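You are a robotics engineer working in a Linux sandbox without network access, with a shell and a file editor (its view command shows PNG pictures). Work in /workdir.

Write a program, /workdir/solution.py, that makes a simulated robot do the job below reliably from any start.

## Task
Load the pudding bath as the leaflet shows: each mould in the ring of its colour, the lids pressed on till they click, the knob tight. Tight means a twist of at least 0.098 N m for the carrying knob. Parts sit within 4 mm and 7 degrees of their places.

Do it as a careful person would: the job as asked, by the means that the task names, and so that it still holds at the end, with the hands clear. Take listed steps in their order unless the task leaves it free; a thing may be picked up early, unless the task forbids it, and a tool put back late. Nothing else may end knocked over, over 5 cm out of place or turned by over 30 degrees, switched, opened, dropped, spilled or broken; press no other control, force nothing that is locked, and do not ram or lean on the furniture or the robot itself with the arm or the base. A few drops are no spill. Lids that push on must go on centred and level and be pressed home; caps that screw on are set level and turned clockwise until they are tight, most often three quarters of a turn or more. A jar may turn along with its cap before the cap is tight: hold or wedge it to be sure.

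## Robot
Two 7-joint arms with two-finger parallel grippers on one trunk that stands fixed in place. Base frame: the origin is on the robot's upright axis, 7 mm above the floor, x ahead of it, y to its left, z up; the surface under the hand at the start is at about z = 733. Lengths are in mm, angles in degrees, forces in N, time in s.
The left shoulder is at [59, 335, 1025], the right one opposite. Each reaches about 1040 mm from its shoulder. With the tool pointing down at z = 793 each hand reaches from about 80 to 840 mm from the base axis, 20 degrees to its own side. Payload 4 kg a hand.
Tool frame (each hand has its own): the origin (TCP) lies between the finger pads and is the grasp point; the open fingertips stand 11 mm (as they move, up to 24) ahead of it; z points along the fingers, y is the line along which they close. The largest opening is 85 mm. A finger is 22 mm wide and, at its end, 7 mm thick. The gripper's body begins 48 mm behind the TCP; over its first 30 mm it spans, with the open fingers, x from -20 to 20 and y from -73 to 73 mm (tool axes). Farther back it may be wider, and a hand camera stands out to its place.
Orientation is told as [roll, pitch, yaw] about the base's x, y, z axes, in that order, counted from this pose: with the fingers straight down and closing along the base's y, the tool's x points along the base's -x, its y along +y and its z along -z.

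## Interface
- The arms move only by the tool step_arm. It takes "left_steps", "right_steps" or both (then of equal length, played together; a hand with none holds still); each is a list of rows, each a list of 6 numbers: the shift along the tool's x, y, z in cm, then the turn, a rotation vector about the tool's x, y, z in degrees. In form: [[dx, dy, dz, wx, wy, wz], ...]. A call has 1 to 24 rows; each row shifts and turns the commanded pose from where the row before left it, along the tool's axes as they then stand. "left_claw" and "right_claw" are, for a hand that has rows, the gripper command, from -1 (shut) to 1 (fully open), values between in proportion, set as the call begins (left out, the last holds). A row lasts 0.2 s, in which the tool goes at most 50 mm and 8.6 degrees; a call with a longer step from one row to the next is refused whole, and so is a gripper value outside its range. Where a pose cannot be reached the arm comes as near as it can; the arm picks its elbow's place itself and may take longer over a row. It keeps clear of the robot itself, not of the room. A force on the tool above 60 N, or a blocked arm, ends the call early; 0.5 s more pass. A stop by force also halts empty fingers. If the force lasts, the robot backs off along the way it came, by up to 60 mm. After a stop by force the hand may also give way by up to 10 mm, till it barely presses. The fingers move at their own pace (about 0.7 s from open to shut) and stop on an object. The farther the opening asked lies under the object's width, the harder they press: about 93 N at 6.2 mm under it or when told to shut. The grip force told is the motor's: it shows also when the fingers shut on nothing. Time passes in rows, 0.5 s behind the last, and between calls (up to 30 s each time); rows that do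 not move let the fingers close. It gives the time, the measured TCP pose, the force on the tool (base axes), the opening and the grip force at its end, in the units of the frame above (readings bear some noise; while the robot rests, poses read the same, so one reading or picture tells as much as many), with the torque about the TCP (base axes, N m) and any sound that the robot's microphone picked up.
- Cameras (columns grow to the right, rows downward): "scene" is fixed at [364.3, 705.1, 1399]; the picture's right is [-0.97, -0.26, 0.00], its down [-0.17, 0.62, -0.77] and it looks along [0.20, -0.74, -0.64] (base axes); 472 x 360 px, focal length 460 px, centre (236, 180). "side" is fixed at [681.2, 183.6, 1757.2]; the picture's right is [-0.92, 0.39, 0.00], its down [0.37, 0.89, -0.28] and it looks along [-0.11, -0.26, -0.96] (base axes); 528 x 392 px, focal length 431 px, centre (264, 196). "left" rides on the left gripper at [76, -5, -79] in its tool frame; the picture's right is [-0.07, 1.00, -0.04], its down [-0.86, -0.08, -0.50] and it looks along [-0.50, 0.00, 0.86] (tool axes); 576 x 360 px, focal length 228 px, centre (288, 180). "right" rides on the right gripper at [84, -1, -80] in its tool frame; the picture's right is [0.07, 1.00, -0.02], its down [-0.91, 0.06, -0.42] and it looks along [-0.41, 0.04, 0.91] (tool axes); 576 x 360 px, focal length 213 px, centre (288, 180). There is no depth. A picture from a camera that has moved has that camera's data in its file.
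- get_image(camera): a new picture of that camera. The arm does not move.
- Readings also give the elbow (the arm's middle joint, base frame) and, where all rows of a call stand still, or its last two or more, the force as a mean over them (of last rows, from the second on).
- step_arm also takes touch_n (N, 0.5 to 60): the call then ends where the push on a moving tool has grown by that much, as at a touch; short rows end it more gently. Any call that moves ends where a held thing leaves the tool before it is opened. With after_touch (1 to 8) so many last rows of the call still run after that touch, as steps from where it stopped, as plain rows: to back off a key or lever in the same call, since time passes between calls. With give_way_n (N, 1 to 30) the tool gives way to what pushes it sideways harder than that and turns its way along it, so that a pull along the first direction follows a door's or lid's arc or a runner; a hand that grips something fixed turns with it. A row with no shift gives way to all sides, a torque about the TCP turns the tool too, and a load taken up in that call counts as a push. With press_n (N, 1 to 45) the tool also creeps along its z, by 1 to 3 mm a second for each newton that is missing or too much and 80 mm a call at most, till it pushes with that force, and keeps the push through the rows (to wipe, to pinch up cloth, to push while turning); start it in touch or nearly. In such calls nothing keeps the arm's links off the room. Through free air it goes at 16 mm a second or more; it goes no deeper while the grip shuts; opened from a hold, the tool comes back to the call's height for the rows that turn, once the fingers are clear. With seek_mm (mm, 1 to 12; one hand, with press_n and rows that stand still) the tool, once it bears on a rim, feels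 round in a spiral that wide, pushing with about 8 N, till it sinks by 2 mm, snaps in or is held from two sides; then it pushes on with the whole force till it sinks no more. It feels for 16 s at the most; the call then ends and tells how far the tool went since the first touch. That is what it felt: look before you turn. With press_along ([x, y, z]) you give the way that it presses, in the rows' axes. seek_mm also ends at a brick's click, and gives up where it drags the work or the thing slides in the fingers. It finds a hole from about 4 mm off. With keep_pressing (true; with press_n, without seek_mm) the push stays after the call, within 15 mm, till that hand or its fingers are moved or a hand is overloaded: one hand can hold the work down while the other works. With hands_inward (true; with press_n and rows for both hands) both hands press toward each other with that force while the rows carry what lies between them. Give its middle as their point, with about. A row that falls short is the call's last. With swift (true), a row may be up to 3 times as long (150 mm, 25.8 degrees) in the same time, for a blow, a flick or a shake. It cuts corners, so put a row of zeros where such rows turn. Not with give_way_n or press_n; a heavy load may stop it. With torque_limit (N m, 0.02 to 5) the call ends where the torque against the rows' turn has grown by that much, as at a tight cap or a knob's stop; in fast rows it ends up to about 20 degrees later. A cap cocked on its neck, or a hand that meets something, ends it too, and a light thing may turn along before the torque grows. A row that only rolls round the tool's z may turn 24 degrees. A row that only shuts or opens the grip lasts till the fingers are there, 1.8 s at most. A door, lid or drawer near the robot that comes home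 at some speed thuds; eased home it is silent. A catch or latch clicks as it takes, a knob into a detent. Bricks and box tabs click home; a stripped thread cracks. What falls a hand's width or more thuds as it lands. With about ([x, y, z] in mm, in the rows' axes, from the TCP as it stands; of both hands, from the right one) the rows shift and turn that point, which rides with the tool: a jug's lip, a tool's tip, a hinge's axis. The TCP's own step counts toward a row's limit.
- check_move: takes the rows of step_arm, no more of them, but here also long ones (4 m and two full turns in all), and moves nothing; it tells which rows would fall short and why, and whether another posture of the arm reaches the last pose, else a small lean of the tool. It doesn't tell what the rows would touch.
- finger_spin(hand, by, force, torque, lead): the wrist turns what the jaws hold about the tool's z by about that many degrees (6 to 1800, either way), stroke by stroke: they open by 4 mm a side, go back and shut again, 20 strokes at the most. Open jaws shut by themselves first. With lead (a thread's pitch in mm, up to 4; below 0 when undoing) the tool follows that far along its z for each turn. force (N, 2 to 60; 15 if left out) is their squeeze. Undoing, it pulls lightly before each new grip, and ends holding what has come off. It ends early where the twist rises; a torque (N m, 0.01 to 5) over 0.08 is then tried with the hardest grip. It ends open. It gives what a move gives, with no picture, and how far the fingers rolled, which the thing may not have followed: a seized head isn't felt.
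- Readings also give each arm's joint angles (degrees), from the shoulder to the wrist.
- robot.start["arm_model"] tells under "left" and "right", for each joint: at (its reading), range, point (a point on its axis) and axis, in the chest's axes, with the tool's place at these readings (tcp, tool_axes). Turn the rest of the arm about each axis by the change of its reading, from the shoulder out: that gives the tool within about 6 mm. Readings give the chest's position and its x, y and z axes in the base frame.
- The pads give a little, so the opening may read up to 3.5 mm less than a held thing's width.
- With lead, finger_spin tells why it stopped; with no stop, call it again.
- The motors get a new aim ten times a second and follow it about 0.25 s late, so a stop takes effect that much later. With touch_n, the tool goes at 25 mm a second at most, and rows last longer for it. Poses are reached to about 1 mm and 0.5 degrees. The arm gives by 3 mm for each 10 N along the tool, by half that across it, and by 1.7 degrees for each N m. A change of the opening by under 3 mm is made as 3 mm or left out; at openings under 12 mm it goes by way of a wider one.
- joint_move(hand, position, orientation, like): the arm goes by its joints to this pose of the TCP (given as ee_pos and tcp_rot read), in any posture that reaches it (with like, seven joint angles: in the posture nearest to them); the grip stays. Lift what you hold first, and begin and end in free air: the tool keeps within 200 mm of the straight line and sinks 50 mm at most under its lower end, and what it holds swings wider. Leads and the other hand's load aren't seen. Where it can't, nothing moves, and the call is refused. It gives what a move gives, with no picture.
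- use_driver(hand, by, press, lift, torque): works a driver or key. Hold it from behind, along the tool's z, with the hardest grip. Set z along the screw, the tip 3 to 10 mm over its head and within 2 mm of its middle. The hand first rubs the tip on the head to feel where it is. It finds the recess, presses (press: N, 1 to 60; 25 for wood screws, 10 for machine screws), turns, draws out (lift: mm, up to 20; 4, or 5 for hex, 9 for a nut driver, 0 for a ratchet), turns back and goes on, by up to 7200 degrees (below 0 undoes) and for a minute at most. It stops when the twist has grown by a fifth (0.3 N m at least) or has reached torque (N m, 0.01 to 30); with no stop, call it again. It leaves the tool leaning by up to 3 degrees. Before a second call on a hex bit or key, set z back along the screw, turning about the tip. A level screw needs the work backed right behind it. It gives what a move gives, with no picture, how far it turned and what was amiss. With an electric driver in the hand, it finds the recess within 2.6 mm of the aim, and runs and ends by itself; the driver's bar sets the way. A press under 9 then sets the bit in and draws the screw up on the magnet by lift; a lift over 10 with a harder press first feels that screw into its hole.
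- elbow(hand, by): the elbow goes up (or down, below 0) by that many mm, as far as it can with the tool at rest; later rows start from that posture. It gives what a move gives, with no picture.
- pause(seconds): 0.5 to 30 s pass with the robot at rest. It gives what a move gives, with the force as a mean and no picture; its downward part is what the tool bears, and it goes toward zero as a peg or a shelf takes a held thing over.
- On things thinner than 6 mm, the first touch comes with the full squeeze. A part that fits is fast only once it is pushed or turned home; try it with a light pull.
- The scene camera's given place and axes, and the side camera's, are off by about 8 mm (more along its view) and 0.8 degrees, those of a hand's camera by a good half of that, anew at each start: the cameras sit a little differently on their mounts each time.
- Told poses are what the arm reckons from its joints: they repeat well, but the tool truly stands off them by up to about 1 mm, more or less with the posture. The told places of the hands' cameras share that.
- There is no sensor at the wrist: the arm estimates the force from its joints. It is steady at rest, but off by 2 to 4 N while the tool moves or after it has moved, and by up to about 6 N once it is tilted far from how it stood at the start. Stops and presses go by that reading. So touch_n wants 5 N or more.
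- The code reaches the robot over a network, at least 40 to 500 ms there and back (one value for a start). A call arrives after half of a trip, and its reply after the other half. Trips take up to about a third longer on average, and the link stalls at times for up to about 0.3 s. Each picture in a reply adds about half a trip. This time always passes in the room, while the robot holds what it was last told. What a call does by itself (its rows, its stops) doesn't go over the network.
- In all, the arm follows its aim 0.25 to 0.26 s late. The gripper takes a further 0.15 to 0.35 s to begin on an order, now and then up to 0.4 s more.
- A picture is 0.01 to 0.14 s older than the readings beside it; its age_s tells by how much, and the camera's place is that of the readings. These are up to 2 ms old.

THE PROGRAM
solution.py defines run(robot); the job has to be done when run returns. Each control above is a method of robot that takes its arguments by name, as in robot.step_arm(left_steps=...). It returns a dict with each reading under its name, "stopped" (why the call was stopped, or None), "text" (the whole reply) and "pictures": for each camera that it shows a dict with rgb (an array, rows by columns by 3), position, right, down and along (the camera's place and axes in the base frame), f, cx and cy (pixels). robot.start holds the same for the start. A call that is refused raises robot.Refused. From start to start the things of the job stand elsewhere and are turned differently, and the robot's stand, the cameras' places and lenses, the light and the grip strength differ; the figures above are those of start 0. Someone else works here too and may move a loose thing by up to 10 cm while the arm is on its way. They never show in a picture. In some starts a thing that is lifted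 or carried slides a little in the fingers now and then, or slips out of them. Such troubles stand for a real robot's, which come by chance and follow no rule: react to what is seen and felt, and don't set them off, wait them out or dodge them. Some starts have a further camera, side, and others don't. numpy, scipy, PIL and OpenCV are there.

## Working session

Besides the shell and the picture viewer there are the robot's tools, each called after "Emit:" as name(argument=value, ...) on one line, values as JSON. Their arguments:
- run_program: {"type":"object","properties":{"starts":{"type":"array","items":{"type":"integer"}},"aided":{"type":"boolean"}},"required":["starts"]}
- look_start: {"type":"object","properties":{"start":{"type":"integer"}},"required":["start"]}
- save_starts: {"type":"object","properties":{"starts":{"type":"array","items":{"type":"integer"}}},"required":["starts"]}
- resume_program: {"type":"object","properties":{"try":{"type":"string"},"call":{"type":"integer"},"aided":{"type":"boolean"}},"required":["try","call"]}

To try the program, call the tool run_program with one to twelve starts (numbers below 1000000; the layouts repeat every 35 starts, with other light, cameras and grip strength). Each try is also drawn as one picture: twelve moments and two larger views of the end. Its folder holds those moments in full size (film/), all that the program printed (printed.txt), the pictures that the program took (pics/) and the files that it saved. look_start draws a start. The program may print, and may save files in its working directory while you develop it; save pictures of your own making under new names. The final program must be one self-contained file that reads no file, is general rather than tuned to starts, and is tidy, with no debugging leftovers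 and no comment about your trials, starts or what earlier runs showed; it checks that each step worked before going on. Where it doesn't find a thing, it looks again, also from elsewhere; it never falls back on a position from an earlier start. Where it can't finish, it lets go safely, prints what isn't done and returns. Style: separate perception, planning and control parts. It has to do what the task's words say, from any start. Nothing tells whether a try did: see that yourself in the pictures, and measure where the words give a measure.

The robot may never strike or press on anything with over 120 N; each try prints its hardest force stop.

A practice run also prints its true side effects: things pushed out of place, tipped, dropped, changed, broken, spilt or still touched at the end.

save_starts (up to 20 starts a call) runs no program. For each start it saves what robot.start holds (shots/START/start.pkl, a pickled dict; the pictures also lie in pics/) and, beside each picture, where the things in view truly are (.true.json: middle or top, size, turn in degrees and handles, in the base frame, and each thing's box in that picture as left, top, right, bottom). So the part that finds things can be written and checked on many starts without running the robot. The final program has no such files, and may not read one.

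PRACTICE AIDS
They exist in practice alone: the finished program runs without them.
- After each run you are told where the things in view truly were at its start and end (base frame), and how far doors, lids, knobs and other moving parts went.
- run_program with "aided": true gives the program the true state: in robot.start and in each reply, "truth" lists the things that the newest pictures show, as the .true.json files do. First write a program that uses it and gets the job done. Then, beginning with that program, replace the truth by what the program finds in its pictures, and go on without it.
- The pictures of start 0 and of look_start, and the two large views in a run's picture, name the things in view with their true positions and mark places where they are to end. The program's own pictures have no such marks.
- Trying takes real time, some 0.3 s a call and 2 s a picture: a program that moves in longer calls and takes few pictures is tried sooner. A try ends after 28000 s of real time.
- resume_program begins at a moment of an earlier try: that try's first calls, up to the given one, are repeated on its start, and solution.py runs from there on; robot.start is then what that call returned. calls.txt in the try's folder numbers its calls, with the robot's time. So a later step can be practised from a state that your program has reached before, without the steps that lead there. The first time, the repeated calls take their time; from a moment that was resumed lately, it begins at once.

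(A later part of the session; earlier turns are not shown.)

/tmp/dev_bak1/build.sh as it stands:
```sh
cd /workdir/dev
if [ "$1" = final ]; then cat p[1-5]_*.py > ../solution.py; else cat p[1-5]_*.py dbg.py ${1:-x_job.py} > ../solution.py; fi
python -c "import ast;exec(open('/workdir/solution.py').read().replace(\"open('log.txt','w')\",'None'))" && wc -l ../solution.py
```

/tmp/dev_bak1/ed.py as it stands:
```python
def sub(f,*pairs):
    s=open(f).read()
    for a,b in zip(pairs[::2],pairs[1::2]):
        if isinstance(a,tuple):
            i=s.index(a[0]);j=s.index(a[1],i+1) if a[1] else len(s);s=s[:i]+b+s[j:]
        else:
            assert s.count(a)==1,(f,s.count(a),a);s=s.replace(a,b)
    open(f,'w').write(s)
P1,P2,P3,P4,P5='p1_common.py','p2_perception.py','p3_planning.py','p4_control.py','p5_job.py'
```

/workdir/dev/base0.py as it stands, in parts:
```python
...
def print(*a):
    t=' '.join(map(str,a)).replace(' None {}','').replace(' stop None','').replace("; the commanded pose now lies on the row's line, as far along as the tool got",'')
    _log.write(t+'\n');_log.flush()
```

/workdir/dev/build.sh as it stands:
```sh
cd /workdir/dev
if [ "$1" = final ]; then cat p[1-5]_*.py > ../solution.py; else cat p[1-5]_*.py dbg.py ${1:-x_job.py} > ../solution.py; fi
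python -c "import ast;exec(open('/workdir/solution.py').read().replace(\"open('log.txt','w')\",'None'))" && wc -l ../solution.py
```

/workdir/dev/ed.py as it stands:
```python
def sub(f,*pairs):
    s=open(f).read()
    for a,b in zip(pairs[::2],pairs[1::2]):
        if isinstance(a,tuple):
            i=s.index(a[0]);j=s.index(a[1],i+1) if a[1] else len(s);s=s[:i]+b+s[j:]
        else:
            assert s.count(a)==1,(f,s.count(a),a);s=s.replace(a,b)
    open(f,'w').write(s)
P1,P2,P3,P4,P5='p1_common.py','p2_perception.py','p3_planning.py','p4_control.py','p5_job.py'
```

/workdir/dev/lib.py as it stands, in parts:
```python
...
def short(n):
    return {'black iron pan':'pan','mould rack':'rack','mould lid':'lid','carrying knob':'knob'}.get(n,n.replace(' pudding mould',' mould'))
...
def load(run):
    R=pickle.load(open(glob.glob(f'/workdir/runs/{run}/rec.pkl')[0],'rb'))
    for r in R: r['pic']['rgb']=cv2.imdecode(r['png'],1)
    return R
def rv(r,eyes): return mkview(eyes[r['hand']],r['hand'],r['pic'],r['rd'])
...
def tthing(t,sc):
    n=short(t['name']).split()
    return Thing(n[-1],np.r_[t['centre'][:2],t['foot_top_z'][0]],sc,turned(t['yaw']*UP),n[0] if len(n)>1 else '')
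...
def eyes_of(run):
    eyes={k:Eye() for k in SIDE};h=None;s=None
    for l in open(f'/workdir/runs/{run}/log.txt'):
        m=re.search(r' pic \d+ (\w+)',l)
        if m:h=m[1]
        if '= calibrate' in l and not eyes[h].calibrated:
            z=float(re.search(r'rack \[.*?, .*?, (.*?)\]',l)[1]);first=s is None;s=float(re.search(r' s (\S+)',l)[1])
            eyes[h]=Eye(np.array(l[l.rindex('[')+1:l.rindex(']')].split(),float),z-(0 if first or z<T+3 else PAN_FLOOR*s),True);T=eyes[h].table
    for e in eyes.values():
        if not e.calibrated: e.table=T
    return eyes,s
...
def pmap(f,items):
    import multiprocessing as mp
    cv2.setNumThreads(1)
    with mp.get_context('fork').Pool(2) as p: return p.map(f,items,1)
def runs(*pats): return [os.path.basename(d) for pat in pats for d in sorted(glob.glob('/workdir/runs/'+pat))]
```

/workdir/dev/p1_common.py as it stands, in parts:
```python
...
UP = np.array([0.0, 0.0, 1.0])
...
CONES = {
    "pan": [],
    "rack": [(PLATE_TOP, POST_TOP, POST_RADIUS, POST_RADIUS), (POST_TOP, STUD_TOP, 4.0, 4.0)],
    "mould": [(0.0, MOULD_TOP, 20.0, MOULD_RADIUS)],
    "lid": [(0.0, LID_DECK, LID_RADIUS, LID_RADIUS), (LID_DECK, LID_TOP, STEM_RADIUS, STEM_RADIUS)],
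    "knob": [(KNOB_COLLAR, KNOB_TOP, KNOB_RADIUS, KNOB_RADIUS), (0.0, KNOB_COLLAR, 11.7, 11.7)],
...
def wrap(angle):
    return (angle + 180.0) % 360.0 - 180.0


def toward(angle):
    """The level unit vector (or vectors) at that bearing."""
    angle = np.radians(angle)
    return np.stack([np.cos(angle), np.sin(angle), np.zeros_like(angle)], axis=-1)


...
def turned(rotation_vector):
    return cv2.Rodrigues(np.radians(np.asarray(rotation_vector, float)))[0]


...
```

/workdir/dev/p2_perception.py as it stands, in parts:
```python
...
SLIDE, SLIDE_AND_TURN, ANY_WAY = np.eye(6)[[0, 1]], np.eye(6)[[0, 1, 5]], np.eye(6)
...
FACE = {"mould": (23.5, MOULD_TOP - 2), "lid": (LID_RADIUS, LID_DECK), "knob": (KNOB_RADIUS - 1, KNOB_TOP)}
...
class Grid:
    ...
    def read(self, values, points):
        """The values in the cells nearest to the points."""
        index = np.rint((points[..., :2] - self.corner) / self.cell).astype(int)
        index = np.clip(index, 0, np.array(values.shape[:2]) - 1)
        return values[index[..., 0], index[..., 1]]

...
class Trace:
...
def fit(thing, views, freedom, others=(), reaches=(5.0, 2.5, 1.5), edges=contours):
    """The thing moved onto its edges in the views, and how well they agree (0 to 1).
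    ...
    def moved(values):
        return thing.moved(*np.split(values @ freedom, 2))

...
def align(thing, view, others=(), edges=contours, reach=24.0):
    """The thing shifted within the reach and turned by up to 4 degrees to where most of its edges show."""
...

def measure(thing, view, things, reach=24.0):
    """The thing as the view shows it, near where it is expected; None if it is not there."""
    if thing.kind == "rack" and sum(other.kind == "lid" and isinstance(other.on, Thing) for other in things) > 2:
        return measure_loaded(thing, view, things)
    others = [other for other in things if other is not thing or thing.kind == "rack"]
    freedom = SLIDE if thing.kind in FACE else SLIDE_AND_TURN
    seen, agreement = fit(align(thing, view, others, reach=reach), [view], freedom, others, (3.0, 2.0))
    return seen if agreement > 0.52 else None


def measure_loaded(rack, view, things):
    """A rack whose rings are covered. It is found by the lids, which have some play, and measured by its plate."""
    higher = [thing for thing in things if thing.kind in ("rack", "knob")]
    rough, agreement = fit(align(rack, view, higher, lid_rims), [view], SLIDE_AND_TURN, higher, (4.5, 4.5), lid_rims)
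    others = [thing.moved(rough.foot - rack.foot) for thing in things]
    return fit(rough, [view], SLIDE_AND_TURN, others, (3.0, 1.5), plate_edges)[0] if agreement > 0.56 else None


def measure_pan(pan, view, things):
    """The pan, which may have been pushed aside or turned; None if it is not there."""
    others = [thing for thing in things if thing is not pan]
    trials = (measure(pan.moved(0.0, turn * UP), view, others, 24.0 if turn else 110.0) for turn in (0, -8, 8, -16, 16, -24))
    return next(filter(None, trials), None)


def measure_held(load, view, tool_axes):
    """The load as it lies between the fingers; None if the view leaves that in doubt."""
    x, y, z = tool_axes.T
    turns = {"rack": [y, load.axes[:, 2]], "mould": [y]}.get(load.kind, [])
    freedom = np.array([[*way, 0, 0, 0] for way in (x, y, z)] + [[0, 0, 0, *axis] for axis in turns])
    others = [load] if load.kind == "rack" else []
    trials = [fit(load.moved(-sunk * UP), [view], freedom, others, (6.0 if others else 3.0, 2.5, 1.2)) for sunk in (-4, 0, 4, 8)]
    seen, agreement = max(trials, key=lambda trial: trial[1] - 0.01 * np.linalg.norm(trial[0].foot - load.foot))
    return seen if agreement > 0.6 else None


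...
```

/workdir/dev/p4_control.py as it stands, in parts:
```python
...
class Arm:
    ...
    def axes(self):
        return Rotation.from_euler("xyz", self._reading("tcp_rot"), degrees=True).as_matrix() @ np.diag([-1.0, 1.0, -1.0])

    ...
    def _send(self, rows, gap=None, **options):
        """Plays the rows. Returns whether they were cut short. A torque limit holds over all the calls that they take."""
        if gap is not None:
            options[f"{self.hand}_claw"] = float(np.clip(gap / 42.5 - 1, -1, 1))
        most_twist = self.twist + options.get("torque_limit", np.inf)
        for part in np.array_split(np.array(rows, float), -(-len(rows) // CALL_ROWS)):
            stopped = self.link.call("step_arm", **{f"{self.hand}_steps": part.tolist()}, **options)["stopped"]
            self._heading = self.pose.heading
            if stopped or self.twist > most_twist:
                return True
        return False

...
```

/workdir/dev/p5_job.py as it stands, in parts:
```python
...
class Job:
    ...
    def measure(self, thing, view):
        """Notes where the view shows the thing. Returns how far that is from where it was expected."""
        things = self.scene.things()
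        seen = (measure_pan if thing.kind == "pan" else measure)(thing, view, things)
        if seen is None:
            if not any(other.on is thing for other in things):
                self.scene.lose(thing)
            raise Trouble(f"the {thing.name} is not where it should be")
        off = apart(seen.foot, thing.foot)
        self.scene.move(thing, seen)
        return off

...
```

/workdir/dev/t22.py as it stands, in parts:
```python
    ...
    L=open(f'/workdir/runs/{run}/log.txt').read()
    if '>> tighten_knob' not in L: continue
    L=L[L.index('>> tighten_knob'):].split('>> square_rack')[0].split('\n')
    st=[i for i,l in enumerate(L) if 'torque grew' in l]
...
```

```bash
cd /workdir/dev && cat > t29.py <<'E'
from lib import *
for run in runs(*sys.argv[1:]):
    L=open(f'/workdir/runs/{run}/log.txt').read()
    L=L[L.index('>> tighten_knob'):].split('>> square_rack')[0].split('\n');print('\n',run,end='')
    for l in L:
        m=re.search(r'\[\S+ \S+ (\S+)\] h(\S+) .* Mz (\S+) gap (\S+) (\S+)',l)
        if not m: continue
        if 'torque_limit' in l: print(f'\nz{m[1]} h{m[2]}',"STOP" if 'grew' in l else '',end=' ')
        print(('g' if float(m[5])>3 else 'o')+str(round(float(m[3])*100)),end=' ')
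E
python t29.py 025_start76 025_start75
```

```text
 025_start76o1 o18 o-22 o-1 g-2 o-4 o-12 g-14 
z864.4 h42.9 STOP g-2 o-5 o-2 g-3 g-1 g2 g-11 g-10 g-8 g-9 g-9 g-3 g2 g-2 g-1 g-7 g-8 g-14 o-18 o-18 o-19 o3 g-2 
z864.0 h10.3  g-17 
z863.8 h-54.1 STOP g-15 o-9 o-11 g-15 g-21 g-29 g-19 g-15 g-11 g-14 g-11 g-16 g-10 g-9 g-7 g-3 g-4 g6 o4 o3 o-17 g-15 
z863.2 h10.4  g-10 
z862.8 h-77.9  g-12 
z862.6 h-158.1  g-3 o-11 o-16 o-2 g-3 
z862.4 h10.6  g-11 
z862.2 h-77.9  g-18 
z862.4 h-158.2  g-20 o-20 o-14 o-15 g-14 
z861.2 h10.9  g-31 
z861.2 h2.3 STOP g-18 o-24 o-17 g-2 g-8 g-1 g-14 g-12 g-13 g-11 g-14 g-16 g-21 g-11 g-16 g-12 g-7 g-8 o-8 o-7 o-17 g-22 
z862.3 h91.9 STOP g-10 o-9 o-12 g-7 g-6 g-3 g9 g6 g2 g2 g-2 g-3 g-6 g-9 g-12 g-10 g-12 g-19 o-20 o-21 o-5 o-16 g-20 
z861.6 h88.7 STOP g-15 o-13 o-14 g-16 g-19 g-20 g-21 g-16 g-9 g-10 g-10 g-14 g-20 g-17 g-30 g-23 g-27 g-22 o-24 o-24 o-18 g-16 
z861.5 h10.6  g-17 
z861.5 h-1.2 STOP g0 o1 o-16 g-17 g-13 g-13 g-9 g-8 g-6 g-11 g-9 g-13 g-18 g-10 g-7 g-2 g0 g-1 o-2 o-2 o-9 g-6 
z861.2 h10.7  g3 
z861.1 h-78.0  g-11 
z860.8 h-158.1  g-8 o-7 o-16 o-11 g-13 
z860.8 h78.7  g-9 
z860.7 h54.8  g-14 
z861.1 h30.5  g-4 
z861.0 h6.5  g-14 
z860.9 h-17.6  g3 
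z860.8 h-41.4  g-22 
z860.8 h-65.4  g-20 
z860.4 h-89.6  g-14 
z860.4 h-111.4 STOP g-1 o-5 o-16 g-12 g-12 g-18 g-20 g-13 g-10 g-14 g-10 g-6 g-7 g-4 g-9 g-15 g-28 g-19 o-20 o-20 o-13 g-9 
z859.6 h78.4  g-15 
z859.5 h65.3 STOP g2 o2 o-12 g-12 g-21 g-23 g-24 g-25 g-22 g-26 g-23 g-17 g-13 g-13 g-10 g-12 g-12 g-17 o-17 o-17 o-15 g-15 
z859.7 h78.6  g-30 
z859.6 h58.9 STOP g-1 o-1 o-18 g-19 g-19 g-17 g-13 g-15 g-5 g-2 g1 g0 g8 g-13 g-13 g-13 g-7 g-12 o-12 o-13 o-4 g-1 
z859.0 h78.8  g-18 
z858.9 h54.7  g-1 
z858.9 h30.6  g-9 
z858.8 h6.8  g5 
z858.7 h-17.4  g-19 
z858.7 h-41.3  g-4 
z858.6 h-65.5  g-17 
z858.6 h-89.5  g-6 
z858.5 h-113.6  g-24 
z858.5 h-120.7 STOP g-6 o-4 o3 g3 g3 g7 g0 g-1 g4 g7 g9 g-2 g-3 g-6 g-4 g-7 g-6 g-8 o-9 o-8 o-17 g-17 
z858.2 h78.6  g-19 
z858.1 h54.5  g-16 
z858.1 h47.4 STOP g-1 o2 o-13 g-16 g-12 g-4 g-2 g-9 g-14 g-13 g-7 g-11 g-11 g-12 g-9 g-14 g-2 g-8 o-7 o-8 o-9 g-7 
z858.2 h78.7  g-12 
z858.0 h54.8  g-10 
z857.9 h30.6  g-16 
z857.8 h6.4  g-13 
z857.7 h-17.5  g-7 
z857.7 h-41.3  g-1 
z857.6 h-65.3  g-36 
z857.6 h-73.8 STOP g-18 o-9 o-21 g-16 g-6 g-5 g-13 g-4 g-1 g-5 g-6 g-4 g-6 g-18 g-15 g-8 g-11 g-25 o-8 o-8 o-38 g-38 
z858.2 h97.0 STOP g-23 o-28 o-19 g-19 g-19 g-25 g-23 g-19 g-18 g-17 g-18 g-17 g-22 g-19 g-15 g-12 g-17 g-10 o-11 o-12 o-7 g-10 
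z857.2 h78.6  g-5 
z857.1 h54.6  g-8 
z857.1 h30.4  g-16 
z857.0 h6.4  g-23 
z857.0 h-17.6  g-12 
z856.6 h-41.4  g-8 
z856.6 h-65.5  g-17 
z856.4 h-86.6 STOP g-2 o-11 o-11 g-6 g-1 g-4 g-4 g-9 g-5 g-2 g0 g-7 g-12 g-14 g-7 g-14 g-15 g-9 o-10 o-10 o-3 g-4 
z857.0 h78.3  g-17 
z857.0 h54.5  g-7 
z856.9 h30.3  g-5 
z856.8 h6.5  g-13 
z856.8 h-4.6 STOP g5 o7 o-2 g-2 g3 g10 g10 g-1 g-4 g-10 g-10 g-8 g-2 g-10 g-14 g-15 g-13 g-13 o-14 o-13 o-8 g-11 
z856.9 h78.7  g-24 
z856.9 h71.3 STOP g-5 o-4 o-6 g-2 g-7 g-11 g-18 g-11 g-7 g-12 g-4 g-7 g-5 g-2 g-6 g-3 g0 g-6 o-7 o-6 o-12 g-12 
z857.0 h96.4 STOP g6 o4 o-13 g-15 g-12 g-2 g9 g4 g9 g2 g-2 g2 g5 g7 g7 g7 g32 o-17 o-17 o-4 
 025_start75o-2 o7 o3 o3 g-3 o-1 o4 g11 
z862.5 h14.0  g3 
z862.2 h-74.6  g9 
z862.0 h-155.1  g8 o4 o-9 o4 g18 
z860.8 h14.0  g-5 
z860.8 h-74.3  g4 
z860.6 h-154.6  g-1 o6 o1 o1 g2 
z859.6 h13.8  g-6 
z859.4 h-74.7  g7 
z859.0 h-154.9  g-5 o0 o1 o-7 g-6 
z862.4 h13.8  g9 
z862.2 h-74.7  g5 
z861.9 h-154.8  g1 o-2 o-1 o-6 g-3 
z856.8 h14.1  g4 
z856.5 h-74.8  g6 
z856.3 h-154.9  g8 o1 o-12 o11 g7 
z861.4 h81.6  g0 
z861.3 h57.7  g-7 
z861.2 h33.8  g3 
z861.0 h9.8  g7 
z860.8 h-14.5  g-3 
z860.6 h-38.1  g8 
z860.5 h-62.6  g-4 
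z860.5 h-86.3  g3 
z860.4 h-110.3  g11 
z860.3 h-134.6  g4 
z860.2 h-155.6  g5 o0 o14 o6 g2 
z854.2 h82.0  g-3 
z854.3 h58.0  g0 
z854.4 h34.1  g-1 
z854.2 h10.1  g8 
z854.2 h-14.0  g6 
z854.5 h-37.8  g4 
z854.4 h-62.1  g-9 
z854.0 h-86.2  g9 
z853.8 h-109.9  g20 
z854.0 h-133.5  g33 o-6 o-6 g-4 g24 g32 g38 o-1 o1 o-10 
```

```bash
cd /workdir/dev && cat > t30.py <<'E'
from lib import *
def one(run):
    out=[]
    try: eyes,s=eyes_of(run);R=load(run)
    except Exception: return out
    for i,r in enumerate(R):
        if r['tag'] in('square_rack',) or (r['tag'] in('survey','seat_rack') and (i+1==len(R) or R[i+1]['tag']!=r['tag']) and abs(r['rd'][r['hand']+'_ee_pos'][2]-eyes[r['hand']].table-170)<25):
            th=[tthing(t,s) for t in r['truth'] if short(t['name']).split()[-1] in CONES];v=rv(r,eyes)
            pan=[t for t in th if t.kind=='pan'][0];dz=eyes[r['hand']].table-pan.foot[2]
            for t in th:t.foot[2]+=dz
            o=[t for t in th if t is not pan]
            seen,a=fit(align(pan.moved(np.array([2.,1,0])),v,o),[v],SLIDE_AND_TURN,o,(3.,2.))
            out.append((run,i,r['tag'][:6],a,*((seen.foot-pan.foot)@pan.axes)[:2],wrap(seen.yaw-pan.yaw)))
    return out
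A=sum(pmap(one,runs('021*','025*')),[])
np.set_printoptions(suppress=True,linewidth=150)
for tag in('survey','seat_r','square'):
    X=np.array([a[3:] for a in A if a[2]==tag],float);print(tag,len(X));print(np.percentile(X,[0,5,50,95,100],axis=0).round(2).T)
print([(*a[:3],round(a[3],2)) for a in sorted(A,key=lambda a:a[3])[:14]])
E
python t30.py; sh build.sh
```

```text
survey 32
[[ 0.62  0.79  0.88  0.98  1.  ]
 [-0.72 -0.7   0.31  1.8   1.98]
 [-1.28 -1.18 -0.5   0.51  0.67]
 [-0.57 -0.51 -0.1   0.36  0.5 ]]
seat_r 22
[[ 0.74  0.75  0.86  0.93  0.99]
 [-0.62 -0.5   0.18  1.51  2.01]
 [-1.5  -1.18 -0.59  0.69  0.77]
 [-0.58 -0.44  0.02  0.36  0.52]]
square 59
[[ 0.76  0.79  0.92  0.98  0.98]
 [-1.95 -1.1  -0.38  0.93  2.04]
 [-1.41 -1.28 -0.23  0.93  1.1 ]
 [-0.56 -0.43 -0.02  0.41  0.52]]
[('025_start72', 187, 'survey', 0.62), ('021_start54', 35, 'seat_r', 0.74), ('021_start45', 33, 'seat_r', 0.75), ('021_start54', 97, 'square', 0.76), ('021_start44', 33, 'seat_r', 0.77), ('021_start45', 73, 'square', 0.77), ('025_start77', 23, 'survey', 0.77), ('025_start49', 33, 'seat_r', 0.78), ('021_start44', 74, 'square', 0.78), ('021_start44', 73, 'square', 0.79), ('021_start49', 56, 'seat_r', 0.79), ('021_start45', 75, 'square', 0.79), ('021_start45', 23, 'survey', 0.8), ('025_start77', 73, 'square', 0.8)]
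1962 ../solution.py
```

```bash
cd /workdir/dev && cat > e.py <<'E'
from ed import *
sub(P2,'''    trials = (measure(pan.moved(0.0, turn * UP), view, others, 24.0 if turn else 110.0) for turn in (0, -8, 8, -16, 16, -24))
    return next(filter(None, trials), None)
''','''    searches = [(0, 10.0), (0, 110.0), *((turn, 24.0) for turn in (-8, 8, -16, 16, -24))]
    return next(filter(None, (measure(pan.moved(0.0, turn * UP), view, others, reach) for turn, reach in searches)), None)
''')
E
python e.py; cat > t31.py <<'E'
from lib import *
def one(run):
    out=[]
    try: eyes,s=eyes_of(run);R=load(run)
    except Exception: return out
    rs=np.random.RandomState(1)
    for i,r in enumerate(R):
        if r['tag'] in('square_rack',) or (r['tag'] in('survey','seat_rack') and (i+1==len(R) or R[i+1]['tag']!=r['tag']) and abs(r['rd'][r['hand']+'_ee_pos'][2]-eyes[r['hand']].table-170)<25):
            th=[tthing(t,s) for t in r['truth'] if short(t['name']).split()[-1] in CONES];v=rv(r,eyes)
            pan=[t for t in th if t.kind=='pan'][0];dz=eyes[r['hand']].table-pan.foot[2]
            for t in th:t.foot[2]+=dz
            o=[t for t in th if t is not pan]
            for d in (pan.axes[:,0]*rs.choice([-1,1])*rs.uniform(20,90),toward(rs.uniform(0,360))*rs.uniform(20,90)):
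                seen,a=fit(align(pan.moved(d),v,o,reach=10.),[v],SLIDE_AND_TURN,o,(3.,2.))
                out.append(a)
    return out
A=np.array(sum(pmap(one,runs('025*')),[])).reshape(-1,2);print(np.percentile(A,[5,50,90,100],axis=0).round(2))
E
python t31.py
```

```text
[[0.39 0.04]
 [0.55 0.23]
 [0.65 0.44]
 [0.75 0.58]]
```

```bash
cd /workdir/dev && cat > e.py <<'E'
from ed import *
sub(P2,('def measure_pan','def measure_held'),'',
('def measure(thing','def measure_loaded'),'''def measure(thing, view, things):
    """The thing as the view shows it, near where it is expected; None if it is not there.

    The pan is sought farther, as it may have been pushed aside or turned.
    """
    if thing.kind == "rack" and sum(other.kind == "lid" and isinstance(other.on, Thing) for other in things) > 2:
        return measure_loaded(thing, view, things)
    others = [other for other in things if other is not thing or thing.kind == "rack"]
    searches = [(0, 10.0), (0, 110.0), *((turn, 24.0) for turn in (-24, -16, -8, 8, 16))] if thing.kind == "pan" else [(0, 24.0)]
    freedom = SLIDE if thing.kind in FACE else SLIDE_AND_TURN
    starts = [align(thing.moved(0.0, turn * UP), view, others, reach=reach) for turn, reach in searches]
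    seen, agreement = max((fit(start, [view], freedom, others, (3.0, 2.0)) for start in starts), key=lambda trial: trial[1])
    return seen if agreement > 0.52 else None


''')
sub(P5,'(measure_pan if thing.kind == "pan" else measure)(thing, view, things)','measure(thing, view, things)')
E
python e.py; sh build.sh
```

```text
1960 ../solution.py
```

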